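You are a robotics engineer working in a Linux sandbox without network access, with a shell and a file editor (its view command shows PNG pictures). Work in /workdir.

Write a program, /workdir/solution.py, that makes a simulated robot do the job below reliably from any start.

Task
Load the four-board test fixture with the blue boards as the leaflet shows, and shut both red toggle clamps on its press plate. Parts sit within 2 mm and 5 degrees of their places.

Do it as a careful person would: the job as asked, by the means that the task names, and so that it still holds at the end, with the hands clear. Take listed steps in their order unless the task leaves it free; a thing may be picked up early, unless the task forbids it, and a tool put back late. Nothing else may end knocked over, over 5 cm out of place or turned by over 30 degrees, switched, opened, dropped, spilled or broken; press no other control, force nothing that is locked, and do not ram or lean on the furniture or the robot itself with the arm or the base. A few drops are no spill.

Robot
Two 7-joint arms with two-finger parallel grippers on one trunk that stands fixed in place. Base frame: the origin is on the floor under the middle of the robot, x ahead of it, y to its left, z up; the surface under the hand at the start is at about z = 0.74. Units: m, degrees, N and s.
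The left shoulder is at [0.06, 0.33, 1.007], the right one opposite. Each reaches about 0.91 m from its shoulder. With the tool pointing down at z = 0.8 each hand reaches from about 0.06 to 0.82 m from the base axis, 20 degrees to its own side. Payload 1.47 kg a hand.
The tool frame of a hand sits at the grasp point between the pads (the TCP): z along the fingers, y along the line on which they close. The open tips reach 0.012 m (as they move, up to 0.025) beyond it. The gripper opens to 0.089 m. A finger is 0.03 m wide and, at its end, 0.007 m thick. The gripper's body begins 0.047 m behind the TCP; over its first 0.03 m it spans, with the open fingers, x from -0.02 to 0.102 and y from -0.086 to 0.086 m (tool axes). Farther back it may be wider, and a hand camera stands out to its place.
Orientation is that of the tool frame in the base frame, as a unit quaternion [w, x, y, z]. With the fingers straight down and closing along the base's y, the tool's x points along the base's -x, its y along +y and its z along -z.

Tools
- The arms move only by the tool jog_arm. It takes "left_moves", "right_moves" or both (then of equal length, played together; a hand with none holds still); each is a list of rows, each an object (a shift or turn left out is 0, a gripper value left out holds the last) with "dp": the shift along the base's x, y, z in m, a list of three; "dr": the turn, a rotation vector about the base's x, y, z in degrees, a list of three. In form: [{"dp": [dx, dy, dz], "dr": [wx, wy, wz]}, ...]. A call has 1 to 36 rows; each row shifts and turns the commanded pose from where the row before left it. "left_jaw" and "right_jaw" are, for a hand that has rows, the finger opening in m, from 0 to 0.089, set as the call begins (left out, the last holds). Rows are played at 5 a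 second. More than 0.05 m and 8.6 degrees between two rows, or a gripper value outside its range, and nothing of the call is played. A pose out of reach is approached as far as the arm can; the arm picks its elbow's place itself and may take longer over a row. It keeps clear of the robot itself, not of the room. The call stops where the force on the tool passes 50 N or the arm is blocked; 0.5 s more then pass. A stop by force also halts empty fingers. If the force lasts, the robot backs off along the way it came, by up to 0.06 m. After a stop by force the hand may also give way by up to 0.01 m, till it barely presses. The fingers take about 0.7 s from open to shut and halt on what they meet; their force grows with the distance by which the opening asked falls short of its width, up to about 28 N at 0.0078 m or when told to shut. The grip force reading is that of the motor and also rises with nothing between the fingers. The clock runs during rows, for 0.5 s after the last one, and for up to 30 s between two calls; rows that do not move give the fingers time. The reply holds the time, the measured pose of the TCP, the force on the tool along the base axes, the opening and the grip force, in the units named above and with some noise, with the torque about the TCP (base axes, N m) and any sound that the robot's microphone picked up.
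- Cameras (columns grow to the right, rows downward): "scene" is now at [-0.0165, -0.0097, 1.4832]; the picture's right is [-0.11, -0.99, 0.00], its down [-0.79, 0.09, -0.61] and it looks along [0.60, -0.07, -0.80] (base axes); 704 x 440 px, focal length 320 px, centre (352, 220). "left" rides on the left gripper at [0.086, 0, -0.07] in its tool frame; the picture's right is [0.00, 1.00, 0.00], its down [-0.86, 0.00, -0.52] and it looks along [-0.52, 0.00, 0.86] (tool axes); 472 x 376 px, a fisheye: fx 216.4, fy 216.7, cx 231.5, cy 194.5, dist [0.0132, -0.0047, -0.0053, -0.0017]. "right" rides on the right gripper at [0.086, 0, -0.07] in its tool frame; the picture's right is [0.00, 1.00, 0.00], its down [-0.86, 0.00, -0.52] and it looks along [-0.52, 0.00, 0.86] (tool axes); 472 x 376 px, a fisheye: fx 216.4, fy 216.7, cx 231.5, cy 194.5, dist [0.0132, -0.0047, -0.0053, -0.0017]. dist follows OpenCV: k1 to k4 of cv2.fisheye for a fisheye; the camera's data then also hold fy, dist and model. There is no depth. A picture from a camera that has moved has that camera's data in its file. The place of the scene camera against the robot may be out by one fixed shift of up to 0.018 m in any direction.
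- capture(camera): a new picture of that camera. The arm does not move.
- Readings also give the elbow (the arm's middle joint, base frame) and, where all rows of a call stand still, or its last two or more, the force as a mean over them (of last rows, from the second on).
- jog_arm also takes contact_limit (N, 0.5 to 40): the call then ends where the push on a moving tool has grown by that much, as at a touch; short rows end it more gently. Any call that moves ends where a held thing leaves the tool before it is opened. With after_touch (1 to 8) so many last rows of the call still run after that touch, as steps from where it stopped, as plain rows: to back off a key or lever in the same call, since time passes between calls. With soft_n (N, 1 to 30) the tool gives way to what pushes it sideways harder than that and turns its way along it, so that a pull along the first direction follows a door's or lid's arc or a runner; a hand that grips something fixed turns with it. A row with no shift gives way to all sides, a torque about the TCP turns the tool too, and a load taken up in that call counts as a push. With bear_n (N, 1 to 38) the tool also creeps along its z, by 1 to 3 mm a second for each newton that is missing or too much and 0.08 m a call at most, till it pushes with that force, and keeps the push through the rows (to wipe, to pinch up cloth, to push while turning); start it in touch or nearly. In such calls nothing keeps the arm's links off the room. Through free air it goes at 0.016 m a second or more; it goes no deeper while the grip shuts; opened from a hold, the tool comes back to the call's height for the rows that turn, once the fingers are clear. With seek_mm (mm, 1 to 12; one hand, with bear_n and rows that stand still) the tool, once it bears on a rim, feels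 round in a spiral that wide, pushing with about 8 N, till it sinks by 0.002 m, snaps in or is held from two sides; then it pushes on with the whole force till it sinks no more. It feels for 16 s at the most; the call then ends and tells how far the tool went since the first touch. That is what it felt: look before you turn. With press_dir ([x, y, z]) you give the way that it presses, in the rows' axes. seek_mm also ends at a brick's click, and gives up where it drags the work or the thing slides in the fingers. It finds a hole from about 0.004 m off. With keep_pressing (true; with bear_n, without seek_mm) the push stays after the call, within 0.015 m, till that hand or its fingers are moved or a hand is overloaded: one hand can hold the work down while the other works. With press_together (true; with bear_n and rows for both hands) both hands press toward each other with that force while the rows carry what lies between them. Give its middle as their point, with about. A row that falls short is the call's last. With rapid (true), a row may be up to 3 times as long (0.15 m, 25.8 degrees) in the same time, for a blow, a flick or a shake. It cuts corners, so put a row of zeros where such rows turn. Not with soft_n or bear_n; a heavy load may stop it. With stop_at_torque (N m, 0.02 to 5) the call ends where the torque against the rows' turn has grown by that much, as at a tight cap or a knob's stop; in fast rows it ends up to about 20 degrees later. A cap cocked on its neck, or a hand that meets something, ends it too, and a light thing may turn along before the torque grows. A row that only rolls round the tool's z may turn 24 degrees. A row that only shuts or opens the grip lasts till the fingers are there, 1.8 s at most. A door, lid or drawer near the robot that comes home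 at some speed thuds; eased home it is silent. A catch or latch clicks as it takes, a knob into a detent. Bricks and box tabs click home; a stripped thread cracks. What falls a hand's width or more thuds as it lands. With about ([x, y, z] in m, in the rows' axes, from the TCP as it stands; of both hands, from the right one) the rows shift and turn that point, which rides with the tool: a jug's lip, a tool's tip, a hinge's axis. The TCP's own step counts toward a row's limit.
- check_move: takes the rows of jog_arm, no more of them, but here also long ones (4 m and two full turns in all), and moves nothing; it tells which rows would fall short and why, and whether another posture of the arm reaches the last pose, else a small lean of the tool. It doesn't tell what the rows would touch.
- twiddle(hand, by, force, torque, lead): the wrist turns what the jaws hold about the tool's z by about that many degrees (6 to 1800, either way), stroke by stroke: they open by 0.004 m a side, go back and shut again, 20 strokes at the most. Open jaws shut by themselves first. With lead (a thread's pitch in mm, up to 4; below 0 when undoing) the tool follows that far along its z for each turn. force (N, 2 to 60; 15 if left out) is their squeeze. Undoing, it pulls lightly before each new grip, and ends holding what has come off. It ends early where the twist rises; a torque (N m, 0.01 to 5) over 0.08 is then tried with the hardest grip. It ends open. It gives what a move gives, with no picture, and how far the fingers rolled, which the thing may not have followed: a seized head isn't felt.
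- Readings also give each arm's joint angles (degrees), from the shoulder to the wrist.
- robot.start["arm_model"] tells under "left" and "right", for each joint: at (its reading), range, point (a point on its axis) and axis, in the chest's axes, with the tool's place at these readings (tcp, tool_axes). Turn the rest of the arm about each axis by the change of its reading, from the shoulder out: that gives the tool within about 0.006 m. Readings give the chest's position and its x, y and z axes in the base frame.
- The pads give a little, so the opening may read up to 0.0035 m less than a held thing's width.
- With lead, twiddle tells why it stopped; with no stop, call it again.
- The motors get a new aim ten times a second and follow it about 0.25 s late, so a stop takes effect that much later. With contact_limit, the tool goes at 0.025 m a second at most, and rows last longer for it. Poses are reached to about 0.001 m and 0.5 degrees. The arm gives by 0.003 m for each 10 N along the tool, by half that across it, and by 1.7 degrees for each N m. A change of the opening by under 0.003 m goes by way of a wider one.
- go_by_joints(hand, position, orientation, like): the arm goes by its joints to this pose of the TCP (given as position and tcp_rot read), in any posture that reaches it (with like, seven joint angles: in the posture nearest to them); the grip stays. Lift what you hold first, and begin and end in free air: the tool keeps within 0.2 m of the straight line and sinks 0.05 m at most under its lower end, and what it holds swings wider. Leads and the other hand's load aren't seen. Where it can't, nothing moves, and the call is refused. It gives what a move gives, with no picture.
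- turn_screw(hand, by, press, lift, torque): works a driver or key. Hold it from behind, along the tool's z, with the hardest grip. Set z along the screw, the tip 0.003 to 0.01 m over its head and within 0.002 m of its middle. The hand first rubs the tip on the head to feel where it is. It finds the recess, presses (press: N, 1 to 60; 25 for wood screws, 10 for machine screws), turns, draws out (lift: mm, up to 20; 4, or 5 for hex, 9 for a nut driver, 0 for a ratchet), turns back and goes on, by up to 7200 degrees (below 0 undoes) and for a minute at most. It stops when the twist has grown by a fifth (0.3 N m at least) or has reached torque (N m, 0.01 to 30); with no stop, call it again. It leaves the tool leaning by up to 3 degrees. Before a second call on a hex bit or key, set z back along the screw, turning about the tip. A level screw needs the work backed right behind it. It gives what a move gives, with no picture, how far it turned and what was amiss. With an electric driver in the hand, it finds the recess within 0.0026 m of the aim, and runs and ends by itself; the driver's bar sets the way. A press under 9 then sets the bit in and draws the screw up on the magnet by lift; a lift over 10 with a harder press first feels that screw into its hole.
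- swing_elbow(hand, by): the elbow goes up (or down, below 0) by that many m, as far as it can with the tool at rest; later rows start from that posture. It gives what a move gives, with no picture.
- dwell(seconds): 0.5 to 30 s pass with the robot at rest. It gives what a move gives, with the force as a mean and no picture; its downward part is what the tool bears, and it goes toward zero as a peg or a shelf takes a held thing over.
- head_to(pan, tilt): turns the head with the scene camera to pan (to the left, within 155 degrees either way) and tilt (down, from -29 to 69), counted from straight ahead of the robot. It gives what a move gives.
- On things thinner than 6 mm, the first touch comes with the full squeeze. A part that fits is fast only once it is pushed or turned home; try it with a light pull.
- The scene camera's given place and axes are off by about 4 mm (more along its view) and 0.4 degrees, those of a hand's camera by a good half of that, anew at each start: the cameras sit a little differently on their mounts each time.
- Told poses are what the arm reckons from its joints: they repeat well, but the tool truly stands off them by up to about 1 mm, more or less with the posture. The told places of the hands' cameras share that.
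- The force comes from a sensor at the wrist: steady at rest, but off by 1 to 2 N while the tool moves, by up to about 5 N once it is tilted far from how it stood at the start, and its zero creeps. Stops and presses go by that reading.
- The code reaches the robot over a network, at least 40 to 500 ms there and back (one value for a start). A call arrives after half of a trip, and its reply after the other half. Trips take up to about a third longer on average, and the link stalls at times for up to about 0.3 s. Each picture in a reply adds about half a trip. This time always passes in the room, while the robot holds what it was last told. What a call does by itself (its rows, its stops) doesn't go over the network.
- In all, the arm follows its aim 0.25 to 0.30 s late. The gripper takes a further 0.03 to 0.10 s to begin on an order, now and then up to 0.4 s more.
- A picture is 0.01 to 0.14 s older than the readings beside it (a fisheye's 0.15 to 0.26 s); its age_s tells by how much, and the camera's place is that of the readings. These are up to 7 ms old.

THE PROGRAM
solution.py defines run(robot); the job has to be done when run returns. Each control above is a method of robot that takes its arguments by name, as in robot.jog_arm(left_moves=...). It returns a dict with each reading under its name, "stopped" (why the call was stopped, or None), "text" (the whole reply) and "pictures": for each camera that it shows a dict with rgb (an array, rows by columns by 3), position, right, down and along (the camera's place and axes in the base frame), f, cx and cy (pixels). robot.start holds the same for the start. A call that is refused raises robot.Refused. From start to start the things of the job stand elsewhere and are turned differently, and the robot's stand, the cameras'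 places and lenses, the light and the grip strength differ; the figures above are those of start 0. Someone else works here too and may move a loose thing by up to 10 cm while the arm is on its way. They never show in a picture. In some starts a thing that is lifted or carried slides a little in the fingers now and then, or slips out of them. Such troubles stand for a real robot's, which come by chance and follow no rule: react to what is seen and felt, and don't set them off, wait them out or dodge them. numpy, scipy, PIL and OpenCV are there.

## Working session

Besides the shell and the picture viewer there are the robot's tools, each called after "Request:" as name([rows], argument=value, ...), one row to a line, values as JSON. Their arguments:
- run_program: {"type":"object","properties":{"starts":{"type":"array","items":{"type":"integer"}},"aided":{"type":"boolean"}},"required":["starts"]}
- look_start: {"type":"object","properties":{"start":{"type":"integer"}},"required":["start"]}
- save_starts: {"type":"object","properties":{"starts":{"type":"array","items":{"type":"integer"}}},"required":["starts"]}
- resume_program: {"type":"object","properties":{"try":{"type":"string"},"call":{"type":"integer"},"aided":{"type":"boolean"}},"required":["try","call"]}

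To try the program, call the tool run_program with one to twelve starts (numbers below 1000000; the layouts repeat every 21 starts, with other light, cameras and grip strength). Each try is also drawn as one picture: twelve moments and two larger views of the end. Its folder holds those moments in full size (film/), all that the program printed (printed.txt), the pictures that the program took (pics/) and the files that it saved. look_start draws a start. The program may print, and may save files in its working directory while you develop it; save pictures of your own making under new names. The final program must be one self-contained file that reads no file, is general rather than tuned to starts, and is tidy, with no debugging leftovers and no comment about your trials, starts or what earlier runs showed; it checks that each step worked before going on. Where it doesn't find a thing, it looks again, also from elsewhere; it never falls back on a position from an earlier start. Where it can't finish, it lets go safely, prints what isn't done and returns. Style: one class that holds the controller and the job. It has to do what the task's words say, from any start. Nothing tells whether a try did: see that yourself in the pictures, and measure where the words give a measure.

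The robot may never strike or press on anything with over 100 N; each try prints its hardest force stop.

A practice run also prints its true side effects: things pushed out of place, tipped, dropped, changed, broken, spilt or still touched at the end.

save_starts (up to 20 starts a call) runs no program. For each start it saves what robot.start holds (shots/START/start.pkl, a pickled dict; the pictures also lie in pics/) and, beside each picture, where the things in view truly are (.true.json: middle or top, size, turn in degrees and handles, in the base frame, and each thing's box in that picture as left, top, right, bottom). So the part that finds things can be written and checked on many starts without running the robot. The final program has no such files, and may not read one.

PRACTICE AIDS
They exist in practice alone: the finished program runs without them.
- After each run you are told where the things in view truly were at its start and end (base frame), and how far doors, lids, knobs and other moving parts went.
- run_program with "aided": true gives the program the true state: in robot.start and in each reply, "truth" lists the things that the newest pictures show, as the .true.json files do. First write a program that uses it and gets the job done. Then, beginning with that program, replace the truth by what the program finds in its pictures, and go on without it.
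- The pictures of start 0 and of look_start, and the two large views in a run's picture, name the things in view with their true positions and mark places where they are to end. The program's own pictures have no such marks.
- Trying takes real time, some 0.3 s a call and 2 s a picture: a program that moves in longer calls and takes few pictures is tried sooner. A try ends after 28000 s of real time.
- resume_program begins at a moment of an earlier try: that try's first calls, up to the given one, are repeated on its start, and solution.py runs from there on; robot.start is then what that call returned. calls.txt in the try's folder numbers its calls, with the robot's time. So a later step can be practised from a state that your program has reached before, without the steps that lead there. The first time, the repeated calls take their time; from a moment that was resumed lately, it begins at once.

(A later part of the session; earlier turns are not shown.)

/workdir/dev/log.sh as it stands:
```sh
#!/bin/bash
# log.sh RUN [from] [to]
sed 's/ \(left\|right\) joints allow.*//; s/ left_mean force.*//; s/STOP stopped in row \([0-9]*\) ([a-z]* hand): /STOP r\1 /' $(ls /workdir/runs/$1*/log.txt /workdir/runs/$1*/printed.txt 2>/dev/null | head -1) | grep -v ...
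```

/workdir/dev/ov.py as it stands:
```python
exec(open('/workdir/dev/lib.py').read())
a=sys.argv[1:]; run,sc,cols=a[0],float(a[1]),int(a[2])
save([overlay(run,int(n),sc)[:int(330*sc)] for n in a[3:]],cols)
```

Request:
run_program(starts=[17,22,31,19])

```text
start 17: the program ran to its end; ended at 1426 s after 678 calls; force stops 0; side effects: none; picture: runs/011_start17/film.png
truly, at the start (base frame, m): guide post middle [0.808, -0.375, 0.78], turned 90.0 degrees; guide post middle [0.808, -0.425, 0.78], turned 90.0 degrees; probe nest middle [0.687, 0.184, 0.752], turned 4.0 degrees; timer board middle [0.458, 0.05, 0.749], turned 164.0 degrees; timer board middle [0.547, -0.038, 0.758], turned 52.0 degrees; timer board middle [0.554, -0.183, 0.758], turned -122.0 degrees; timer board middle [0.418, -0.139, 0.749], turned -66.0 degrees; press plate middle [0.596, -0.363, 0.772], turned 162.0 degrees; first toggle clamp middle [0.688, 0.078, 0.854], turned to 58.0 degrees (shut 0.0, open 58.0); first clamp bar middle [0.688, 0.038, 0.871], turned to 88.0 degrees (shut 0.0, open 88.0); second clamp bar middle [0.688, -0.238, 0.871], turned to 88.0 degrees (shut 0.0, open 88.0); second toggle clamp middle [0.688, -0.277, 0.854], turned to 58.0 degrees (shut 0.0, open 58.0)
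truly, at the end (base frame, m): guide post middle [0.74, -0.206, 0.8], turned 120.0 degrees; guide post middle [0.74, 0.006, 0.801], turned 180.0 degrees; probe nest middle [0.687, -0.1, 0.794], turned -90.0 degrees; timer board middle [0.718, -0.152, 0.802], turned -90.0 degrees; timer board middle [0.718, -0.048, 0.802], turned -90.0 degrees; timer board middle [0.657, -0.152, 0.802], turned -90.0 degrees; timer board middle [0.656, -0.049, 0.802], turned -90.0 degrees; press plate middle [0.689, -0.099, 0.819], turned -90.0 degrees; second toggle clamp middle [0.688, -0.277, 0.854], turned to 58.0 degrees (shut 0.0, open 58.0); second clamp bar middle [0.688, -0.238, 0.871], turned to 88.0 degrees (shut 0.0, open 88.0)
truly, parts that move: first toggle clamp turns from 0 (shut) to 58 (open) degrees: 58 at the start, 58 to 58 on the way, 58 at the end; first clamp bar turns from 0 (shut) to 88 (open) degrees: 88 at the start, 88 to 88 on the way, 88 at the end; second clamp bar turns from 0 (shut) to 88 (open) degrees: 88 at the start, 88 to 88 on the way, 88 at the end; second toggle clamp turns from 0 (shut) to 58 (open) degrees: 58 at the start, 58 to 58 on the way, 58 at the end
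#159 Trouble: the board does not go home.
#213 Trouble: the press plate was not seen to sit right.
#249 Trouble: a probe nest was not found.
#274 Trouble: a probe nest was not found.
#299 Trouble: a probe nest was not found.
#324 Trouble: a probe nest was not found.
#350 Trouble: a probe nest was not found.
#375 Trouble: a probe nest was not found.
#400 Trouble: a probe nest was not found.
#425 Trouble: a probe nest was not found.
#450 Trouble: a probe nest was not found.
#476 Trouble: a probe nest was not found.
#501 Trouble: a probe nest was not found.
#526 Trouble: a probe nest was not found.
#551 Trouble: a probe nest was not found.
#576 Trouble: a probe nest was not found.
#602 Trouble: a probe nest was not found.
#627 Trouble: a probe nest was not found.
#652 Trouble: a probe nest was not found.
#677 Trouble: a probe nest was not found.
#678 Not done: probe nest not in place; board not in place; press plate not in place; left clamp not shut; right clamp not shut
#678 cpu 198.855970109

start 22: the program ran to its end; ended at 446 s after 183 calls; force stops 0; side effects: none; picture: runs/011_start22/film.png
truly, at the start (base frame, m): guide post middle [0.758, -0.275, 0.78], turned 90.0 degrees; guide post middle [0.758, -0.325, 0.78], turned 90.0 degrees; probe nest middle [0.525, 0.39, 0.752], turned 158.0 degrees; timer board middle [0.564, 0.221, 0.749], turned -91.0 degrees; timer board middle [0.358, -0.006, 0.749], turned 8.0 degrees; timer board middle [0.649, 0.233, 0.749], turned -17.0 degrees; timer board middle [0.496, -0.04, 0.758], turned -130.0 degrees; press plate middle [0.502, -0.337, 0.772], turned -152.0 degrees; second clamp bar middle [0.638, -0.138, 0.871], turned to 88.0 degrees (shut 0.0, open 88.0); second toggle clamp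 middle [0.638, -0.177, 0.854], turned to 58.0 degrees (shut 0.0, open 58.0); first clamp bar middle [0.638, 0.138, 0.871], turned to 88.0 degrees (shut 0.0, open 88.0); first toggle clamp middle [0.638, 0.178, 0.854], turned to 58.0 degrees (shut 0.0, open 58.0)
truly, at the end (base frame, m): guide post middle [0.69, 0.106, 0.8], turned -134.0 degrees; guide post middle [0.69, -0.106, 0.801], turned 90.0 degrees; probe nest middle [0.637, 0.0, 0.794], turned -90.0 degrees; timer board middle [0.606, 0.052, 0.802], turned -90.0 degrees; timer board middle [0.668, 0.052, 0.802], turned -90.0 degrees; timer board middle [0.668, -0.052, 0.802], turned -90.0 degrees; timer board middle [0.606, -0.052, 0.802], turned -90.0 degrees; press plate middle [0.639, 0.0, 0.819], turned -90.0 degrees; second toggle clamp middle [0.638, -0.135, 0.877], turned to -0.0 degrees (shut 0.0, open 58.0); first toggle clamp middle [0.638, 0.135, 0.877], turned to -0.0 degrees (shut 0.0, open 58.0); second clamp bar middle [0.638, -0.113, 0.835], turned to 0.0 degrees (shut 0.0, open 88.0); first clamp bar middle [0.638, 0.113, 0.835], turned to 0.0 degrees (shut 0.0, open 88.0)
truly, parts that move: second clamp bar turns from 0 (shut) to 88 (open) degrees: 88 at the start, 0 to 88 on the way, 0 at the end; second toggle clamp turns from 0 (shut) to 58 (open) degrees: 58 at the start, -0 to 58 on the way, -0 at the end; first clamp bar turns from 0 (shut) to 88 (open) degrees: 88 at the start, 0 to 88 on the way, 0 at the end; first toggle clamp turns from 0 (shut) to 58 (open) degrees: 58 at the start, -0 to 58 on the way, -0 at the end
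#158 Trouble: the press plate was not seen to sit right.
#171 lever 0.23517587831411854 4.199772506241936 click
#181 lever -0.3204153795203989 -1.4902374675133567 click
#183 The fixture is loaded and both clamps are shut.
#183 cpu 51.681377187

start 31: the program ran to its end; ended at 440 s after 200 calls; force stops 0; side effects: none; picture: runs/011_start31/film.png
truly, at the start (base frame, m): guide post middle [0.758, -0.175, 0.78], turned 90.0 degrees; guide post middle [0.758, -0.225, 0.78], turned 90.0 degrees; probe nest middle [0.679, 0.496, 0.752], turned -52.0 degrees; timer board middle [0.377, 0.183, 0.749], turned 159.0 degrees; timer board middle [0.476, 0.353, 0.749], turned -14.0 degrees; timer board middle [0.517, 0.047, 0.755], turned -90.0 degrees; timer board middle [0.476, 0.163, 0.757], turned 114.0 degrees; press plate middle [0.542, -0.226, 0.772], turned -29.0 degrees; second clamp bar middle [0.638, -0.038, 0.871], turned to 88.0 degrees (shut 0.0, open 88.0); second toggle clamp middle [0.638, -0.077, 0.854], turned to 58.0 degrees (shut 0.0, open 58.0); first clamp bar middle [0.638, 0.238, 0.871], turned to 88.0 degrees (shut 0.0, open 88.0); first toggle clamp middle [0.638, 0.277, 0.854], turned to 58.0 degrees (shut 0.0, open 58.0)
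truly, at the end (base frame, m): guide post middle [0.69, 0.206, 0.801], turned 91.0 degrees; probe nest middle [0.638, 0.101, 0.794], turned -90.0 degrees; timer board middle [0.608, 0.154, 0.802], turned -90.0 degrees; timer board middle [0.669, 0.153, 0.802], turned -90.0 degrees; timer board middle [0.607, 0.05, 0.802], turned -90.0 degrees; timer board middle [0.669, 0.049, 0.802], turned -90.0 degrees; press plate middle [0.639, 0.099, 0.819], turned -90.0 degrees; first toggle clamp middle [0.638, 0.235, 0.877], turned to -0.0 degrees (shut 0.0, open 58.0); first clamp bar middle [0.638, 0.213, 0.835], turned to 0.0 degrees (shut 0.0, open 88.0)
truly, parts that move: second clamp bar turns from 0 (shut) to 88 (open) degrees: 88 at the start, 0 to 88 on the way, 0 at the end; second toggle clamp turns from 0 (shut) to 58 (open) degrees: 58 at the start, -0 to 58 on the way, -0 at the end; first clamp bar turns from 0 (shut) to 88 (open) degrees: 88 at the start, 0 to 88 on the way, 0 at the end; first toggle clamp turns from 0 (shut) to 58 (open) degrees: 58 at the start, -0 to 58 on the way, -0 at the end
#57 Trouble: the probe nest slipped out of the fingers.
#61 Trouble: the probe nest is no longer where it was.
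#68 Trouble: the probe nest slipped out of the fingers.
#164 Trouble: the press plate was not seen to sit right.
#187 lever -0.9389662353233803 3.691363941162715 click
#198 lever -0.5204290431257657 None click
#200 The fixture is loaded and both clamps are shut.
#200 cpu 45.233029612

start 19: the program ran to its end; ended at 458 s after 191 calls; force stops 0; side effects: none; picture: runs/011_start19/film.png
truly, at the start (base frame, m): guide post middle [0.758, -0.175, 0.78], turned 90.0 degrees; guide post middle [0.758, -0.225, 0.78], turned 90.0 degrees; probe nest middle [0.608, 0.447, 0.752], turned 92.0 degrees; timer board middle [0.356, 0.166, 0.749], turned 63.0 degrees; timer board middle [0.476, 0.192, 0.757], turned 84.0 degrees; timer board middle [0.511, 0.013, 0.757], turned -80.0 degrees; timer board middle [0.401, -0.066, 0.749], turned -107.0 degrees; press plate middle [0.546, -0.282, 0.772], turned 140.0 degrees; second clamp bar middle [0.638, -0.038, 0.871], turned to 88.0 degrees (shut 0.0, open 88.0); second toggle clamp middle [0.638, -0.077, 0.854], turned to 58.0 degrees (shut 0.0, open 58.0); first clamp bar middle [0.638, 0.238, 0.871], turned to 88.0 degrees (shut 0.0, open 88.0); first toggle clamp middle [0.638, 0.278, 0.854], turned to 58.0 degrees (shut 0.0, open 58.0)
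truly, at the end (base frame, m): guide post middle [0.69, 0.206, 0.8], turned 89.0 degrees; probe nest middle [0.639, 0.101, 0.794], turned -90.0 degrees; timer board middle [0.608, 0.049, 0.802], turned -90.0 degrees; timer board middle [0.669, 0.049, 0.802], turned -90.0 degrees; timer board middle [0.608, 0.153, 0.802], turned -90.0 degrees; timer board middle [0.67, 0.153, 0.802], turned -90.0 degrees; press plate middle [0.638, 0.1, 0.819], turned -90.0 degrees; first toggle clamp middle [0.638, 0.235, 0.877], turned to -0.0 degrees (shut 0.0, open 58.0); first clamp bar middle [0.638, 0.213, 0.835], turned to 0.0 degrees (shut 0.0, open 88.0)
truly, parts that move: second clamp bar turns from 0 (shut) to 88 (open) degrees: 88 at the start, 0 to 88 on the way, 0 at the end; second toggle clamp turns from 0 (shut) to 58 (open) degrees: 58 at the start, -0 to 58 on the way, -0 at the end; first clamp bar turns from 0 (shut) to 88 (open) degrees: 88 at the start, 0 to 88 on the way, 0 at the end; first toggle clamp turns from 0 (shut) to 58 (open) degrees: 58 at the start, -0 to 58 on the way, -0 at the end
#56 Trouble: the probe nest slipped out of the fingers.
#79 Trouble: the board slipped out of the fingers.
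#128 Trouble: the board was not seen to sit right.
#165 Trouble: the press plate was not seen to sit right.
#179 lever -0.10432011207879464 4.0159747033820326 click
#189 lever -0.3845423232694561 None click
#191 The fixture is loaded and both clamps are shut.
#191 cpu 50.909751421
```

```bash
cd /workdir && W=170 dev/log.sh 011_start22 146 166; echo; W=170 dev/log.sh 011_start17 205 226
```

```text
 #146 t353.9 jog r r12 {'contact_limit': 6} -> [ 502.2 -337.1 807.2] w34.0 F[-0.3, 0.1, 0.4]
 #147 t355.5 jog r r2 {'right_jaw': 0} -> [ 502.2 -337.2 807.3] w14.1 F[-2.5, -0.7, 6.5]
 #148 t358.3 jog r r10 {'contact_limit': 20} -> [ 502.8 -337.1 852.6] w14.1 F[-0.3, 0.0, -3.8]
== place press plate (call 148)
 #149 t365.4 jog r r31 {} -> [528. -0.1 889.6] w14.1 F[-0.2, 0.2, -3.4]
 #150 picture v46 right
 fit press plate v[46] q0.71 n128 [527.7 0.1 821.7] yaw -89.48 lean 0.18 moved [-0. -0.3 -1.1] [ 0. -0. 0.4]
 fit fixture v[46] q0.65 n40 [638.8 0.8 781.9] yaw -89.62 lean 0.01 moved [-0.1 0. -0.1] [-0. 0. 0.]
 #151 t371.7 jog r r25 {'contact_limit': 8} -> [639.1 -0.3 890.2] w14.1 F[-0.5, 0.1, -3.6]
 #152 picture v47 right
 fit press plate v[47] q0.68 n123 [638.7 -0.2 822.4] yaw -89.53 lean 0.32 moved [ 0.1 -0.1 0.1] [-0. -0.2 0. ]
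 fit fixture v[47] q0.00 n0 [638.8 2.2 782. ] yaw -89.62 lean 0.00 moved [-1.5 0. 0. ] [0. 0. 0.]
 #153 t373.4 jog r r2 {'contact_limit': 8} -> [639. -0.5 890. ] w14.1 F[-0.2, 0.2, -3.5]
 #154 t376.8 jog r r13 {'contact_limit': 6} -> [639.4 -0.3 854.6] w14.1 F[-0.1, 0.1, -2.0]
 #155 picture v48 right
 fit press plate v[48] q0.60 n105 [639.2 0.3 786.8] yaw -89.54 lean 0.21 moved [-0.4 0.2 0. ] [0.1 0.3 0.1]
== release (call 155)
 #156 t378.7 jog r r2 {'right_jaw': 0.034} -> [639.4 -0.3 854.5] w34.4 F[0.0, 0.2, -0.4]
 #157 t380.5 jog r r5 {} -> [639.1 -0.2 899.3] w34.4 F[-0.1, 0.1, 0.1]
 #158 picture v49 right
 fit press plate v[49] q0.81 n186 [639.4 0.6 786.7] yaw -89.53 lean 0.37 moved [-0.3 0.2 -0.1] [ 0.2 -0. 0. ]
 fit fixture v[49] q1.00 n18 [638.6 0.5 782. ] yaw -89.59 lean 0.03 moved [ 0.2 -0.1 -0. ] [ 0. -0. 0.]
Trouble: the press plate was not seen to sit right.
== inspect (call 158)
 #159 t382.5 jog r r3 {'right_jaw': 0.089} -> [638.7 -18.4 910.8] w88.8 F[0.0, 0.1, 0.0]
 #160 picture v50 right
 fit press plate v[50] q0.80 n233 [639.4 0.4 786.4] yaw -89.53 lean 0.39 moved [-0.1 0.2 -0.5] [ 0.2 -0. 0. ]
 fit fixture v[50] q0.00 n0 [638.8 -0.8 782. ] yaw -89.62 lean 0.00 moved [ 1.5 -0. -0. ] [0. 0. 0.]
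 #161 t387.1 jog r r16 {'right_jaw': 0.089} -> [591.1 -16.2 902.7] w88.8 F[0.0, -0.1, 0.2]
 #162 picture v51 right
 fit press plate v[51] q0.60 n174 [639. 1.3 786.9] yaw -89.58 lean 0.36 moved [-1. -0.2 0.1] [ 0.1 -0.3 -0. ]
 fit fixture v[51] q0.89 n67 [638.5 0.5 782.1] yaw -89.52 lean 0.02 moved [ 0.2 -0.2 0.1] [-0. -0. 0.1]
== shut 1 (call 162)
 #163 t393.6 jog r r23 {'right_jaw': 0.032} -> [ 640.1 -232.3 910.2] w31.4 F[-0.4, -0.4, -0.2]
 #164 t396.4 jog r r10 {'contact_limit': 6} -> [ 640.6 -203.7 874.9] w31.4 F[-0.1, -0.2, -0.1]
 #165 t398.0 jog r r2 {'right_jaw': 0} -> [ 639. -203.6 874.7] w14.4 F[-3.7, -0.7, -0.1]
 #166 t403.0 jog r r21 {'contact_limit': 30} -> [ 638.9 -142.2 910.7] w14.4 F[-4.8, -0.9, -0.2]

 #205 picture v67 right
 fit press plate v[67] q0.70 n120 [ 579. -100.3 821.8] yaw -90.39 lean 0.28 moved [ 0.3 0.3 -0. ] [-0.2 -0.1 -0.1]
 fit fixture v[67] q0.93 n51 [ 688.4 -100.7 782.1] yaw -90.00 lean 0.00 moved [0.2 0.3 0.1] [ 0. 0. -0.]
 #206 t412.9 jog r r26 {'contact_limit': 8} -> [ 688.3 -100.7 887.9] w13.6 F[-0.2, -0.5, -3.8]
 #207 picture v68 right
 fit press plate v[68] q0.70 n121 [ 688.2 -101.2 821.8] yaw -90.04 lean 0.32 moved [ 0. -0.2 0.4] [ 0.1 -0.2 0. ]
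 fit fixture v[68] q0.00 n0 [ 688.1 -100.5 782. ] yaw -89.98 lean 0.00 moved [0. 0. 0.] [0. 0. 0.]
 #208 t414.5 jog r r2 {'contact_limit': 8} -> [ 688.2 -100.7 887.8] w13.6 F[-0.1, -0.6, -4.2]
 #209 t417.8 jog r r13 {'contact_limit': 6} -> [ 689. -100.1 853.6] w13.6 F[-1.5, -0.1, 0.2]
 #210 picture v69 right
 fit press plate v[69] q0.70 n112 [ 689. -100. 787.] yaw -90.04 lean 0.10 moved [-0.2 -0.1 -0.5] [-0. 0.1 -0.2]
== release (call 210)
 #211 t420.5 jog r r2 {'right_jaw': 0.034} -> [ 688.8 -100.4 853.6] w34.3 F[-0.2, -0.7, 0.0]
 #212 t422.2 jog r r5 {} -> [ 688.2 -100.4 896.8] w34.3 F[-0.2, -0.8, 0.3]
 #213 picture v70 right
 fit press plate v[70] q0.77 n163 [ 688.9 -100.6 787.5] yaw -90.06 lean 0.09 moved [ 0.5 -0. 0.5] [ 0.1 -0.1 -0. ]
 fit fixture v[70] q0.00 n0 [ 688.1 -102. 782. ] yaw -89.98 lean 0.00 moved [ 1.5 -0. -0. ] [0. 0. 0.]
Trouble: the press plate was not seen to sit right.
== inspect (call 213)
 #214 t424.2 jog r r4 {'right_jaw': 0.089} -> [ 684.9 -119.1 910. ] w88.9 F[-0.5, -0.5, -0.2]
 #215 picture v71 right
 fit press plate v[71] q0.79 n219 [ 688.6 -100.3 787. ] yaw -90.03 lean 0.06 moved [ 0.2 -0.4 -0. ] [ 0. -0. 0.]
 fit fixture v[71] q0.00 n0 [ 688.1 -102. 782. ] yaw -89.98 lean 0.00 moved [ 1.5 -0. -0. ] [0. 0. 0.]
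 #216 t428.7 jog r r16 {'right_jaw': 0.089} -> [ 639. -109.2 901.6] w88.9 F[-0.6, -0.1, -0.6]
 #217 picture v72 right
 fit press plate v[72] q0.74 n205 [ 688.5 -100.4 787.1] yaw -90.01 lean 0.42 moved [ 0.3 -0.5 0.1] [0.4 0.3 0. ]
 fit fixture v[72] q0.85 n29 [ 687.9 -100.4 782.2] yaw -89.96 lean 0.00 moved [-0. -0.2 0.2] [-0. 0. 0.]
 #218 t433.2 jog r r16 {'right_jaw': 0.089} -> [690.4 -82.4 909.9] w88.9 F[-0.6, -0.7, -0.2]
 #219 picture v73 right
 fit press plate v[73] q0.75 n212 [ 688.2 -100. 786.9] yaw -90.06 lean 0.32 moved [-0.1 -0.7 -0.1] [ 0.4 -0. -0. ]
 fit fixture v[73] q0.92 n35 [ 687.7 -100.4 782.1] yaw -90.00 lean 0.01 moved [-0.1 -0.4 0.1] [-0. -0. -0.]
 #220 t435.1 jog r r3 {'right_jaw': 0.089} -> [691.5 -82.3 911.1] w88.9 F[-0.5, -0.6, -0.3]
 #221 picture v74 right
 fit probe nest v[74] q0.22 n39 [ 686.6 -100.4 781.5] yaw -89.92 lean 0.70 moved [-0.7 -0.3 0.2] [ 0.7 -0.2 -0.1]
 fit fixture v[74] q0.57 n78 [ 687.7 -100.4 782. ] yaw -90.02 lean 0.01 moved [-0.1 -0.4 0. ] [-0. -0. -0.]
 fit board v[74] q0.29 n56 [ 656. -152.5 792.4] yaw -89.64 lean 0.33 moved [-0.5 -0.5 -0.3] [-0.4 -0.3 0.3]
 fit probe nest v[74] q0.23 n40 [ 686.8 -100.6 781.3] yaw -89.90 lean 0.16 moved [-0.5 -0.2 0. ] [ 0. -0. -0.]
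 fit board v[74] q0.23 n42 [ 717.7 -152.4 792.2] yaw -89.39 lean 0.34 moved [-0.4 -0.1 -1.1] [-0.7 -0.4 0.3]
 fit probe nest v[74] q0.23 n40 [ 686.8 -100.6 781.3] yaw -89.90 lean 0.16 moved [-0.5 -0.2 0. ] [ 0. -0. -0.]
 fit board v[74] q0.29 n57 [655.5 -48.7 792.6] yaw -90.34 lean 0.97 moved [-1.2 -0.2 -0.3] [ 0.1 1.2 -0.5]
 fit probe nest v[74] q0.23 n40 [ 686.8 -100.6 781.3] yaw -89.90 lean 0.16 moved [-0.5 -0.2 0. ] [ 0. -0. -0.]
 fit board v[74] q0.25 n45 [718. -48.7 792.6] yaw -89.75 lean 0.22 moved [-0.3 0.1 -0.4] [-0.3 -0.2 0.4]
 fit probe nest v[74] q0.23 n40 [ 686.8 -100.6 781.3] yaw -89.90 lean 0.16 moved [-0.5 -0.2 0. ] [ 0. -0. -0.]
 #222 t439.8 jog r r16 {'right_jaw': 0.089} -> [ 638.6 -108.9 902.3] w88.9 F[-0.6, -0.1, -0.5]
 #223 picture v75 right
 fit probe nest v[75] q0.19 n32 [ 686.8 -101.2 781.1] yaw -89.83 lean 0.92 moved [ 0.2 -0.2 -0.2] [ 1. -0.1 0. ]
 fit fixture v[75] q0.75 n119 [ 688. -100.7 782.1] yaw -89.96 lean 0.00 moved [ 0.2 -0.1 0.1] [-0. 0. 0.]
 fit board v[75] q0.24 n46 [ 656.5 -153.1 792.2] yaw -89.91 lean 0.28 moved [ 0.2 -0.1 -0.5] [-0.2 -0.2 0. ]
 fit probe nest v[75] q0.20 n33 [ 687.2 -101.2 781.3] yaw -89.84 lean 0.15 moved [ 0.1 0.2 -0. ] [0. 0. 0.]
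 fit board v[75] q0.23 n45 [ 718.1 -153. 792.8] yaw -90.00 lean 1.13 moved [ 0.2 0.3 -0.5] [-0.1 0.1 -0.3]
 fit probe nest v[75] q0.20 n33 [ 687.2 -101.2 781.3] yaw -89.84 lean 0.15 moved [ 0.1 0.2 -0. ] [0. 0. 0.]
 fit board v[75] q0.27 n53 [655.7 -49.5 792.8] yaw -90.08 lean 0.15 moved [-0.3 0.1 -0.1] [ 0.2 0.3 -0.2]
 fit probe nest v[75] q0.20 n33 [ 687.2 -101.2 781.3] yaw -89.84 lean 0.15 moved [ 0.1 0.2 -0. ] [0. 0. 0.]
 fit board v[75] q0.28 n55 [718.3 -48.8 792.1] yaw -90.16 lean 0.64 moved [-0.2 0.4 -0.9] [-0.5 -0.7 -0. ]
 fit probe nest v[75] q0.20 n33 [ 687.2 -101.2 781.3] yaw -89.84 lean 0.15 moved [ 0.1 0.2 -0. ] [0. 0. 0.]
 #224 t444.2 jog r r14 {'right_jaw': 0.089} -> [ 653.6 -130.6 903.3] w88.9 F[-0.4, 0.0, -0.4]
 #225 picture v76 right
 fit probe nest v[76] q0.25 n43 [ 687.2 -101.3 781.7] yaw -89.84 lean 0.72 moved [0.2 0.2 0.4] [ 0.8 -0.2 0. ]
 fit fixture v[76] q0.56 n76 [ 688. -100.8 782.1] yaw -90.05 lean 0.01 moved [ 0.3 -0.1 0.1] [-0. -0. -0.1]
 fit board v[76] q0.26 n50 [ 656.5 -152.8 792.8] yaw -90.05 lean 0.21 moved [-0.2 -0.1 0.1] [-0.2 -0.3 -0.1]
 fit probe nest v[76] q0.24 n42 [ 687.2 -101.2 781.3] yaw -89.87 lean 0.15 moved [ 0.1 0.2 -0. ] [ 0. 0. -0.]
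 fit board v[76] q0.19 n35 [ 717.8 -152. 793.4] yaw -89.52 lean 1.83 moved [-0.8 -0. 0.1] [0.6 0.4 0.2]
 fit probe nest v[76] q0.24 n42 [ 687.2 -101.2 781.3] yaw -89.87 lean 0.15 moved [ 0.1 0.2 -0. ] [ 0. 0. -0.]
 fit board v[76] q0.50 n92 [655.9 -49.4 792.3] yaw -90.21 lean 0.91 moved [-0.4 0.3 -0.7] [-0.3 -0.6 -0.3]
 fit probe nest v[76] q0.24 n42 [ 687.2 -101.2 781.3] yaw -89.87 lean 0.15 moved [ 0.1 0.2 -0. ] [ 0. 0. -0.]
 fit board v[76] q0.25 n45 [718.6 -48.8 792.1] yaw -90.35 lean 0.37 moved [-0.2 0.7 -0.9] [-1.1 0. -0.2]
 fit probe nest v[76] q0.24 n42 [ 687.2 -101.2 781.3] yaw -89.87 lean 0.15 moved [ 0.1 0.2 -0. ] [ 0. 0. -0.]
== search probe nest (call 225)
 #226 t446.3 jog r r3 {'right_jaw': 0.089} -> [ 643.7 -119.9 929.5] w88.9 F[-0.7, -0.3, -0.5]
```

```bash
cd /workdir && W=150 dev/log.sh 011_start17 132 166 | grep -v picture
```

```text
 fit board v[41] q0.83 n67 [720.9 -49.5 795.3] yaw -89.36 lean 0.95 moved [0.2 0.6 0.3] [ 0.6 -0.2 0.3]
 #133 t302.7 jog r r2 {} -> [721.5 -49.1 839.6] w24.0 F[-0.3, -0.7, -0.2]
 fit board v[42] q0.78 n63 [720. -49.3 803.3] yaw -89.38 lean 1.05 moved [-0.1 0.3 -0.1] [ 0.3 -0. -0. ]
 fit probe nest v[42] q0.78 n87 [ 688.7 -101.2 781.4] yaw -89.81 lean 0.40 moved [0.1 0.2 0.1] [0. 0.1 0.3]
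 #135 t304.3 jog r r2 {'contact_limit': 8} -> [720.6 -49.3 839.2] w24.0 F[-0.4, -0.5, -0.6]
 #136 t306.0 jog r r5 {'contact_limit': 6} -> [720.9 -49. 834.6] w24.0 F[-0.5, -0.5, 0.2] STOP r5 the force on the tool changed by as much as was aske
 fit board v[43] q0.77 n62 [718.7 -49. 798.5] yaw -90.00 lean 0.98 moved [ 0.2 -0.3 0.2] [-0.8 -0.4 -0.2]
 #138 t307.5 jog r r2 {} -> [721.8 -48.8 839.7] w24.0 F[-0.6, -0.5, -0.4]
 fit board v[44] q0.77 n64 [721. -49.2 804. ] yaw -89.75 lean 3.81 moved [ 0.4 -2.3 0.6] [-1.8 -0.9 0.5]
 fit probe nest v[44] q0.67 n72 [ 688.3 -102.4 781.1] yaw -89.77 lean 0.42 moved [ 1.3 -0.1 -0.2] [0. 0. 0.3]
 #140 t309.1 jog r r2 {'contact_limit': 8} -> [721. -50.8 839. ] w24.0 F[-0.5, -0.7, -0.4]
 #141 t310.8 jog r r5 {'contact_limit': 6} -> [721.2 -50.9 834.4] w24.0 F[-0.3, -0.5, 0.6] STOP r5 the force on the tool changed by as much as was ask
 fit board v[45] q0.73 n61 [720.4 -50.3 798.7] yaw -88.39 lean 5.17 moved [-0.7 1. -0.1] [ 2.6 -1.5 1.9]
 #143 t312.2 jog r r2 {} -> [721.1 -51.1 835.6] w24.0 F[0.0, -0.8, 0.1] right hand out of reach, approached as far as the arm can=row 1 (row 1: the ar
 fit board v[46] q0.76 n62 [717.8 -50.2 799.8] yaw -88.39 lean 2.59 moved [ 0.1 1.5 -0.3] [ 0.3 0. -0.6]
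 fit probe nest v[46] q0.77 n81 [ 688.3 -101.4 781.4] yaw -89.76 lean 0.40 moved [ 0.3 -0.1 0.1] [0. 0.1 0.3]
 #145 t314.6 jog r r2 {'contact_limit': 8} -> [720.1 -49.8 836.1] w24.0 F[-0.2, -0.9, 0.9]
 #146 t316.0 jog r r5 {'contact_limit': 6} -> [719.8 -49.1 835.5] w24.0 F[-0.5, -0.3, 0.0] STOP r4 the force on the tool changed by as much as was ask
 fit board v[47] q0.77 n62 [718.9 -47.7 800.1] yaw -90.40 lean 2.44 moved [0. 0.4 0.5] [-0.7 -1.1 -0.3]
 #148 t317.5 jog r r2 {} -> [722.2 -50.2 839.4] w24.0 F[-0.3, -0.7, -0.5]
 fit board v[48] q0.78 n64 [720.3 -48.1 803.7] yaw -89.72 lean 1.07 moved [ 0. -0.1 -0.4] [-0.1 0.5 0.2]
 fit probe nest v[48] q0.77 n85 [ 688.5 -101.5 781.5] yaw -89.85 lean 0.41 moved [0.3 0.1 0.2] [0. 0. 0.2]
 #150 t320.0 jog r r2 {'contact_limit': 8} -> [722.3 -52.5 839.7] w24.0 F[-0.4, -0.7, -0.5]
 #151 t321.7 jog r r5 {'contact_limit': 6} -> [722.8 -52.7 832.8] w24.0 F[-0.2, -0.8, 0.8] STOP r5 the force on the tool changed by as much as was ask
 fit board v[49] q0.81 n66 [720.8 -50.3 797.2] yaw -90.03 lean 1.05 moved [-0. -0.4 0.1] [-0.8 0. -0.3]
 #153 t323.3 jog r r2 {} -> [721.7 -51.2 838.7] w24.0 F[-0.1, -0.8, -0.5]
 fit board v[50] q0.80 n65 [719.9 -49.4 803.3] yaw -89.84 lean 0.85 moved [0.7 0.2 0.2] [ 0.3 -0.3 0.2]
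 fit probe nest v[50] q0.75 n79 [ 688.2 -102. 781.5] yaw -89.80 lean 0.41 moved [ 0.9 -0.2 0.2] [0. 0. 0.3]
 #155 t324.9 jog r r2 {'contact_limit': 8} -> [718.9 -51. 838.6] w24.0 F[0.0, -0.6, -0.4]
 #156 t326.4 jog r r5 {'contact_limit': 6} -> [720.1 -51.4 835.6] w24.0 F[-0.3, -0.7, 0.6] STOP r4 the force on the tool changed by as much as was ask
 fit board v[51] q0.80 n64 [719.1 -49. 800.3] yaw -89.79 lean 1.36 moved [-0.7 0.2 0.1] [ 0.2 -0.7 -0.1]
 #158 t328.0 jog r r2 {} -> [719.1 -50.9 838.5] w24.0 F[-0.4, -0.4, -0.6]
 #159 t329.3 jog r r3 {} -> [721.3 -48.5 848.5] w24.0 F[-0.3, -0.6, -0.7]
Trouble: the board does not go home.
== put_down (call 159)
== lay (call 159)
 #160 t335.1 jog r r24 {} -> [448. -43. 799.8] w24.0 F[-0.2, -0.8, -0.4]
 fit board v[52] q0.76 n61 [445.8 -39.5 764.4] yaw -89.90 lean 1.27 moved [-0.2 -0.7 -0.2] [-0.9 -0.1 -0. ]
 #162 t338.2 jog r r10 {'contact_limit': 5} -> [449.9 -43. 780.5] w24.0 F[-0.4, -1.1, 0.7] STOP r10 the force on the tool changed by as much as was as
== release (call 162)
 #163 t339.6 jog r r2 {'right_jaw': 0.036} -> [449.9 -42.9 780.5] w36.1 F[-0.1, -0.7, -0.5]
 #164 t341.3 jog r r5 {} -> [449.5 -43.4 825.7] w36.1 F[-0.2, -0.6, -0.4]
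== inspect (call 164)
 #165 t344.5 jog r r11 {'right_jaw': 0.089} -> [ 638.7 -109.3 902.4] w88.9 F[-0.5, -0.1, -0.2]
 fit probe nest v[53] q0.92 n197 [ 688.1 -101. 781.7] yaw -89.84 lean 0.21 moved [-0.1 -0.3 0.4] [0.1 0.3 0.2]
 fit fixture v[53] q1.00 n159 [ 688. -100.5 781.9] yaw -89.96 lean 0.03 moved [-0. -0.1 -0.1] [0. 0. 0.]
 fit board v[53] q0.92 n178 [ 657.8 -152.8 793. ] yaw -89.76 lean 0.56 moved [-0.2 -0.7 -0.6] [0.5 0. 0. ]
 fit probe nest v[53] q0.92 n197 [ 688.1 -101. 781.7] yaw -89.84 lean 0.21 moved [-0. -0. 0.] [0. 0. 0.]
 fit board v[53] q0.91 n176 [ 718.9 -152.7 792.9] yaw -89.88 lean 0.51 moved [-0. -0.7 0.4] [0.2 0.5 0. ]
 fit probe nest v[53] q0.92 n197 [ 688.1 -101. 781.7] yaw -89.84 lean 0.21 moved [-0. -0. 0.] [0. 0. 0.]
 fit board v[53] q0.88 n170 [656.8 -49.7 793. ] yaw -89.93 lean 0.15 moved [ 0.3 -1.2 0.4] [-0.1 -0.5 0.3]
 fit probe nest v[53] q0.92 n197 [ 688.1 -101. 781.7] yaw -89.84 lean 0.21 moved [-0. -0. 0.] [0. 0. 0.]
== install board (call 166)
== pick board (call 166)
```

```bash
cd /workdir && W=150 dev/log.sh 011_start31 50 74 | grep -v picture; echo;  W=150 dev/log.sh 011_start19 120 131 | grep -v picture
```

```text
 #50 t130.0 jog r r5 {} -> [689.9 -7.5 878.9] w25.6 F[-0.1, -0.2, 0.1]
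== install probe nest (call 50)
== pick probe nest (call 50)
 #51 t134.9 jog r r19 {'right_jaw': 0.089} -> [ 340. -351.1 1059.5] w88.6 F[-0.1, 0.0, 0.2]
 #52 t139.1 jog l r17 {'left_jaw': 0.022} -> [680.9 492.8 819. ] w22.3 F[0.6, 0.3, 0.0]
 fit probe nest v[16] q0.92 n306 [679.8 495.4 739.8] yaw -51.81 lean 0.21 moved [-2.7 0.5 -0.3] [-0.3 -0.1 -0.1]
 #54 t142.6 jog l r12 {'contact_limit': 6} -> [679.7 496.2 775.2] w22.3 F[0.5, 0.2, 0.1]
 #55 t143.9 jog l r2 {'left_jaw': 0} -> [679.6 496.2 775.3] w11.9 F[-0.1, 0.3, 1.0]
 #56 t146.7 jog l r10 {'contact_limit': 20} -> [679.4 495.8 820.2] w11.9 F[-0.1, 0.2, -3.2]
== place probe nest (call 56)
 #57 t149.3 jog l r36 {} -> [678.7 496. 950.6] w0.0 F[0.5, 1.0, -0.3] STOP r10 the held thing left the tool; the commanded pose is now the measured on
Trouble: the probe nest slipped out of the fingers.
== search probe nest (call 57)
 #58 t151.2 jog l r5 {'left_jaw': 0.089} -> [633.8 481.9 931.4] w88.9 F[0.2, 0.2, 0.2]
 fit probe nest v[17] q0.97 n375 [677.8 496.3 739.3] yaw -50.92 lean 0.15 moved [-1. -0.7 -0.7] [-0.1 -0.1 1.1]
== inspect (call 59)
== install probe nest (call 59)
== pick probe nest (call 59)
 #60 t155.6 jog l r6 {'left_jaw': 0.022} -> [677.7 496.2 818.7] w21.6 F[0.3, 0.4, 0.1]
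 fit probe nest v[18] q0.11 n38 [682.7 500.3 738.2] yaw 129.03 lean 2.73 moved [-0. -6.3 -1.1] [ 2.2 -1.7 -0. ]
 fit probe nest v[18] q0.96 n366 [737.5 485.8 739.7] yaw -50.78 lean 0.23 moved [ 0. -1.9 -0.3] [-0.1 -0.2 1.2]
Trouble: the probe nest is no longer where it was.
== inspect (call 61)
== install probe nest (call 61)
== pick probe nest (call 61)
 #62 t160.3 jog l r8 {'left_jaw': 0.022} -> [737.3 485.6 819.2] w21.6 F[0.1, 0.2, 0.3]
 fit probe nest v[19] q0.95 n335 [754.9 483.4 739.7] yaw -51.38 lean 0.15 moved [12.9 11.9 -0. ] [ 0.1 0. -0.6]
== pick probe nest (call 63)
 #64 t162.3 jog l r3 {'left_jaw': 0.022} -> [754.1 483.1 821.5] w21.6 F[0.5, 0.2, 0.0]
 fit probe nest v[20] q0.92 n297 [755.2 483.8 739.9] yaw -51.37 lean 0.24 moved [-0.1 0.5 -0.5] [-0.1 -0. 0. ]
 #66 t165.8 jog l r12 {'contact_limit': 6} -> [754.7 483.3 775.9] w21.6 F[0.0, 0.2, -0.3]
 #67 t167.1 jog l r2 {'left_jaw': 0} -> [754.6 483.3 776. ] w11.9 F[0.5, 0.6, -0.3]
 #68 t169.9 jog l r11 {'contact_limit': 20} -> [754.8 483.6 815.8] w0.0 F[0.0, -0.2, 0.1] STOP r11 the held thing left the tool; the commanded pose is
Trouble: the probe nest slipped out of the fingers.
== search probe nest (call 68)
 #69 t172.0 jog l r6 {'left_jaw': 0.089} -> [709. 472.3 929.8] w88.9 F[0.0, 0.2, -0.2]
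 fit probe nest v[21] q0.96 n372 [755.2 483. 739.3] yaw -51.46 lean 0.19 moved [-0.3 -2. -0.7] [-0.1 -0.2 0.5]
== inspect (call 70)
== install probe nest (call 70)
== pick probe nest (call 70)
 #71 t175.8 jog l r6 {'left_jaw': 0.022} -> [754.6 482.7 820.4] w21.6 F[0.1, 0.1, 0.2]
 fit probe nest v[22] q0.94 n299 [755.1 482.7 739.5] yaw -51.48 lean 0.24 moved [ 0.1 -0.3 0.2] [-0.1 0. -0. ]
 #73 t179.3 jog l r12 {'contact_limit': 6} -> [754. 482.5 776. ] w21.6 F[0.3, 0.2, 0.1]
 #74 t180.7 jog l r2 {'left_jaw': 0} -> [753.9 482.5 776.1] w11.9 F[-0.9, -0.5, 2.5]

 fit board v[37] q0.76 n99 [608.6 152.5 813.3] yaw -90.18 lean 1.12 moved [-0.5 0.8 0.1] [ 1.1 0.2 -0. ]
 fit probe nest v[37] q0.71 n147 [639.1 101.1 781.9] yaw -90.35 lean 0.21 moved [-0.1 0.3 0.1] [-0.1 -0. 0. ]
 #121 t307.3 jog l r5 {'contact_limit': 8} -> [608.4 153.2 842.9] w24.1 F[0.1, -0.1, -0.5]
 fit board v[38] q0.77 n102 [608.9 153.9 804.3] yaw -90.82 lean 0.69 moved [-0.2 -0.3 0.2] [ 0.5 -0.1 -0.2]
 fit probe nest v[38] q0.74 n164 [638.9 101.2 782.1] yaw -90.36 lean 0.22 moved [-0.1 0.2 0.3] [-0.1 -0. 0. ]
 #123 t309.0 jog l r2 {'contact_limit': 8} -> [608.4 153.2 842.9] w24.1 F[0.0, -0.2, -0.6]
 #124 t310.8 jog l r5 {'contact_limit': 6} -> [609. 153. 832.] w24.1 F[0.7, -0.2, 1.3]
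 fit board v[39] q0.80 n106 [609. 153.4 793.4] yaw -90.36 lean 0.28 moved [ 0.2 -0.2 -0.1] [-0.2 -0.1 0. ]
== release (call 125)
 #126 t312.7 jog l r2 {'left_jaw': 0.036} -> [608.7 152.7 831.1] w36.0 F[0.2, -0.1, -0.1]
 #127 t314.5 jog l r5 {} -> [608.3 152.5 876.3] w36.0 F[0.1, 0.4, -0.4]
 fit board v[40] q0.82 n139 [608.5 153.2 792.6] yaw -90.19 lean 0.28 moved [ 0.2 -0.5 -0.7] [-0.4 0.1 0.2]
 fit probe nest v[40] q0.77 n173 [637.3 101.1 781.9] yaw -90.11 lean 0.29 moved [-0.1 -1.4 0.2] [ 0. -0. 0.3]
Trouble: the board was not seen to sit right.
== inspect (call 128)
 #129 t317.9 jog l r10 {'left_jaw': 0.089} -> [652.8 112.1 911.1] w88.8 F[0.2, -0.2, -0.3]
 fit probe nest v[41] q0.92 n197 [639.1 101.6 781.2] yaw -90.33 lean 0.26 moved [-0.5 0.4 -0.5] [-0. -0.2 0.1]
 fit fixture v[41] q0.98 n127 [638.4 100.9 782. ] yaw -90.22 lean 0.05 moved [-0.6 0.2 0. ] [ 0. -0. -0.]
 fit board v[41] q0.91 n176 [608.3 153.1 793.2] yaw -90.13 lean 0.35 moved [ 0.1 -0.3 0.6] [0.6 0.3 0.1]
 fit probe nest v[41] q0.92 n197 [639.1 101.6 781.2] yaw -90.33 lean 0.26 moved [-0. 0. -0.] [-0. 0. -0.]
 fit board v[41] q0.99 n193 [608. 50. 792.2] yaw -90.50 lean 0.51 moved [-0.8 -0.2 -0.3] [ 0.9 -0.1 0.1]
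 fit probe nest v[41] q0.92 n197 [639.1 101.6 781.2] yaw -90.33 lean 0.26 moved [-0. 0. -0.] [-0. 0. -0.]
 fit board v[41] q0.93 n167 [669.7 152.8 793.7] yaw -90.56 lean 0.57 moved [0.5 0. 0.8] [ 0.2 -0.2 -0.1]
 fit probe nest v[41] q0.92 n197 [639.1 101.6 781.2] yaw -90.33 lean 0.26 moved [-0. 0. -0.] [-0. 0. -0.]
== install board (call 130)
== pick board (call 130)
 #131 t322.8 jog l r13 {'left_jaw': 0.028} -> [448.8 195.9 818.6] w28.3 F[0.2, -0.1, 0.0]
```

```bash
cd /workdir && awk '/^  #[0-9]+/{n=substr($1,2)+0} n>=120&&n<=146' runs/011_start17/log.txt | grep -v picture | sed 's/  */ /g; s/STOP stopped in row/STOP/' | cut -c1-175 | head -48; grep '#143 ' runs/011_start17/log.txt | cut -c100-600; python dev/ov.py 011_start17 2 2 40 42 44 46
```

```text
 fit board v[37] q0.89 n151 [ 719.7 -152.8 792.5] yaw -89.89 lean 0.21 moved [-0.2 -0.6 -0.8] [ 1.2 -0.1 -0. ]
 fit probe nest v[37] q0.96 n173 [ 689. -101.3 781.5] yaw -89.99 lean 0.41 moved [0.1 0.6 0.2] [0. 0. 0.1]
== install board (call 120)
 plan board at [546.1 -38.7 748. ] yaw 52.31 lean 2.90: right cost 0.64 lean 10/7 w 0.0238 goal 0 0.3s
== pick board (call 120)
 #121 t281.8 jog r r12 {'right_jaw': 0.036} -> [549.6 -40.1 828.9] w36.1 F[-0.2, -0.7, 0.0] j[-20 52 62 95 -39 66 -90]
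 off [ 0.8 -0.1 0. ] [0.1 0.2 0.3]
 fit board v[38] q0.83 n110 [546.8 -38.6 749.4] yaw 52.33 lean 0.14 moved [ 0.5 -0.4 1.4] [-2.8 -1. 0. ]
 #123 t285.3 jog r r12 {'contact_limit': 6} -> [546.8 -40. 785.1] w36.1 F[-0.2, -0.8, 0.1] j[-18 53 58 99 -44 59 -87]
 off [-0.8 -0.7 -0.3] [-0. 0.3 0.2]
 #124 t286.6 jog r r2 {'right_jaw': 0} -> [546.8 -40. 785.3] w24.0 F[-0.4, -0.9, 0.4] j[-18 53 58 99 -44 59 -87]
 off [-0.8 -0.7 -0.1] [-0. 0.3 0.2]
 #125 t289.5 jog r r11 {'contact_limit': 20} -> [545.5 -38.4 830.9] w24.0 F[-0.2, -0.6, -0.4] j[-20 49 62 98 -40 63 -89]
 off [0.1 0.2 0.5] [-0. 0.3 0.2]
== place board (call 125)
 #126 t295.4 jog r r25 {} -> [718.2 -49.4 848.6] w24.0 F[-0.2, -0.8, -0.7] j[ 10 56 26 58 -27 64 35]
 off [ 0.1 -0.8 -0.3] [ 0.1 0.1 -0. ]
 fit board v[39] q0.78 n63 [720.1 -49.8 812.6] yaw -89.83 lean 6.00 moved [ 0.6 -2.7 -0.1] [ 0.1 -0.6 0.3]
 fit probe nest v[39] q0.89 n112 [ 689. -101.4 781.5] yaw -89.86 lean 0.39 moved [0.3 0.6 0.2] [0. 0.1 0.2]
 #128 t297.8 jog r r6 {'contact_limit': 8} -> [721.6 -49.4 839.7] w24.0 F[-0.4, -0.8, -0.4] j[ 14 66 26 38 -24 78 30]
 off [-0.1 -0.6 0.6] [-0.1 -0. 0.1]
 fit board v[40] q0.72 n58 [719.2 -49.4 803.2] yaw -89.65 lean 0.68 moved [-0.3 -0.6 -0.5] [-0.3 -0.2 0.1]
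 fit probe nest v[40] q0.76 n84 [ 688.5 -101.1 781.4] yaw -89.85 lean 0.42 moved [-0. 0.1 0.1] [0. 0. 0.2]
 #130 t299.4 jog r r2 {'contact_limit': 8} -> [721.5 -49.2 839.6] w24.0 F[-0.3, -0.7, -0.4] j[ 14 66 26 38 -24 78 30]
 off [-0.1 -0.2 0. ] [-0.2 0.3 0.2]
 #131 t301.2 jog r r5 {'contact_limit': 6} -> [722.6 -49.2 831.5] w24.0 F[0.2, -0.4, 0.6] j[ 14 67 25 39 -24 77 30] STOP 5 (right hand): the force on the tool changed by as mu
 fit board v[41] q0.83 n67 [720.9 -49.5 795.3] yaw -89.36 lean 0.95 moved [0.2 0.6 0.3] [ 0.6 -0.2 0.3]
 #133 t302.7 jog r r2 {} -> [721.5 -49.1 839.6] w24.0 F[-0.3, -0.7, -0.2] j[ 14 66 25 38 -24 78 30]
 off [-0.1 -0.1 0. ] [-0.2 0.3 0.2]
 fit board v[42] q0.78 n63 [720. -49.3 803.3] yaw -89.38 lean 1.05 moved [-0.1 0.3 -0.1] [ 0.3 -0. -0. ]
 fit probe nest v[42] q0.78 n87 [ 688.7 -101.2 781.4] yaw -89.81 lean 0.40 moved [0.1 0.2 0.1] [0. 0.1 0.3]
 #135 t304.3 jog r r2 {'contact_limit': 8} -> [720.6 -49.3 839.2] w24.0 F[-0.4, -0.5, -0.6] j[ 14 66 26 38 -23 78 30]
 off [-0.8 -0.3 -0.1] [ 0.1 -0.1 -0. ]
 #136 t306.0 jog r r5 {'contact_limit': 6} -> [720.9 -49. 834.6] w24.0 F[-0.5, -0.5, 0.2] j[ 14 67 25 38 -23 78 30] STOP 5 (right hand): the force on the tool changed by as mu
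 fit board v[43] q0.77 n62 [718.7 -49. 798.5] yaw -90.00 lean 0.98 moved [ 0.2 -0.3 0.2] [-0.8 -0.4 -0.2]
 #138 t307.5 jog r r2 {} -> [721.8 -48.8 839.7] w24.0 F[-0.6, -0.5, -0.4] j[ 15 67 25 37 -23 78 30]
 off [0.4 0.2 0.4] [ 0.1 -0.1 -0. ]
 fit board v[44] q0.77 n64 [721. -49.2 804. ] yaw -89.75 lean 3.81 moved [ 0.4 -2.3 0.6] [-1.8 -0.9 0.5]
 fit probe nest v[44] q0.67 n72 [ 688.3 -102.4 781.1] yaw -89.77 lean 0.42 moved [ 1.3 -0.1 -0.2] [0. 0. 0.3]
 #140 t309.1 jog r r2 {'contact_limit': 8} -> [721. -50.8 839. ] w24.0 F[-0.5, -0.7, -0.4] j[ 17 73 23 25 -20 85 28]
 off [-1. 0.7 0.7] [-0.6 -1.8 -0.2]
 #141 t310.8 jog r r5 {'contact_limit': 6} -> [721.2 -50.9 834.4] w24.0 F[-0.3, -0.5, 0.6] j[ 18 70 19 29 -16 82 27] STOP 5 (right hand): the force on the tool changed by as m
 fit board v[45] q0.73 n61 [720.4 -50.3 798.7] yaw -88.39 lean 5.17 moved [-0.7 1. -0.1] [ 2.6 -1.5 1.9]
 #143 t312.2 jog r r2 {} -> [721.1 -51.1 835.6] w24.0 F[0.0, -0.8, 0.1] j[ 19 75 18 21 -15 86 26] right hand out of reach, approached as far as the arm can=row 1 (row 1: the a
 off [-0.9 0.4 -2.7] [-0.2 -1.4 -0.2]
 fit board v[46] q0.76 n62 [717.8 -50.2 799.8] yaw -88.39 lean 2.59 moved [ 0.1 1.5 -0.3] [ 0.3 0. -0.6]
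 fit probe nest v[46] q0.77 n81 [ 688.3 -101.4 781.4] yaw -89.76 lean 0.40 moved [ 0.3 -0.1 0.1] [0. 0.1 0.3]
 #145 t314.6 jog r r2 {'contact_limit': 8} -> [720.1 -49.8 836.1] w24.0 F[-0.2, -0.9, 0.9] j[ 16 60 15 48 -12 70 29]
 26] right hand out of reach, approached as far as the arm can=row 1 (row 1: the arm is stretched; short by 0.003 m and 2.0 degrees)
```

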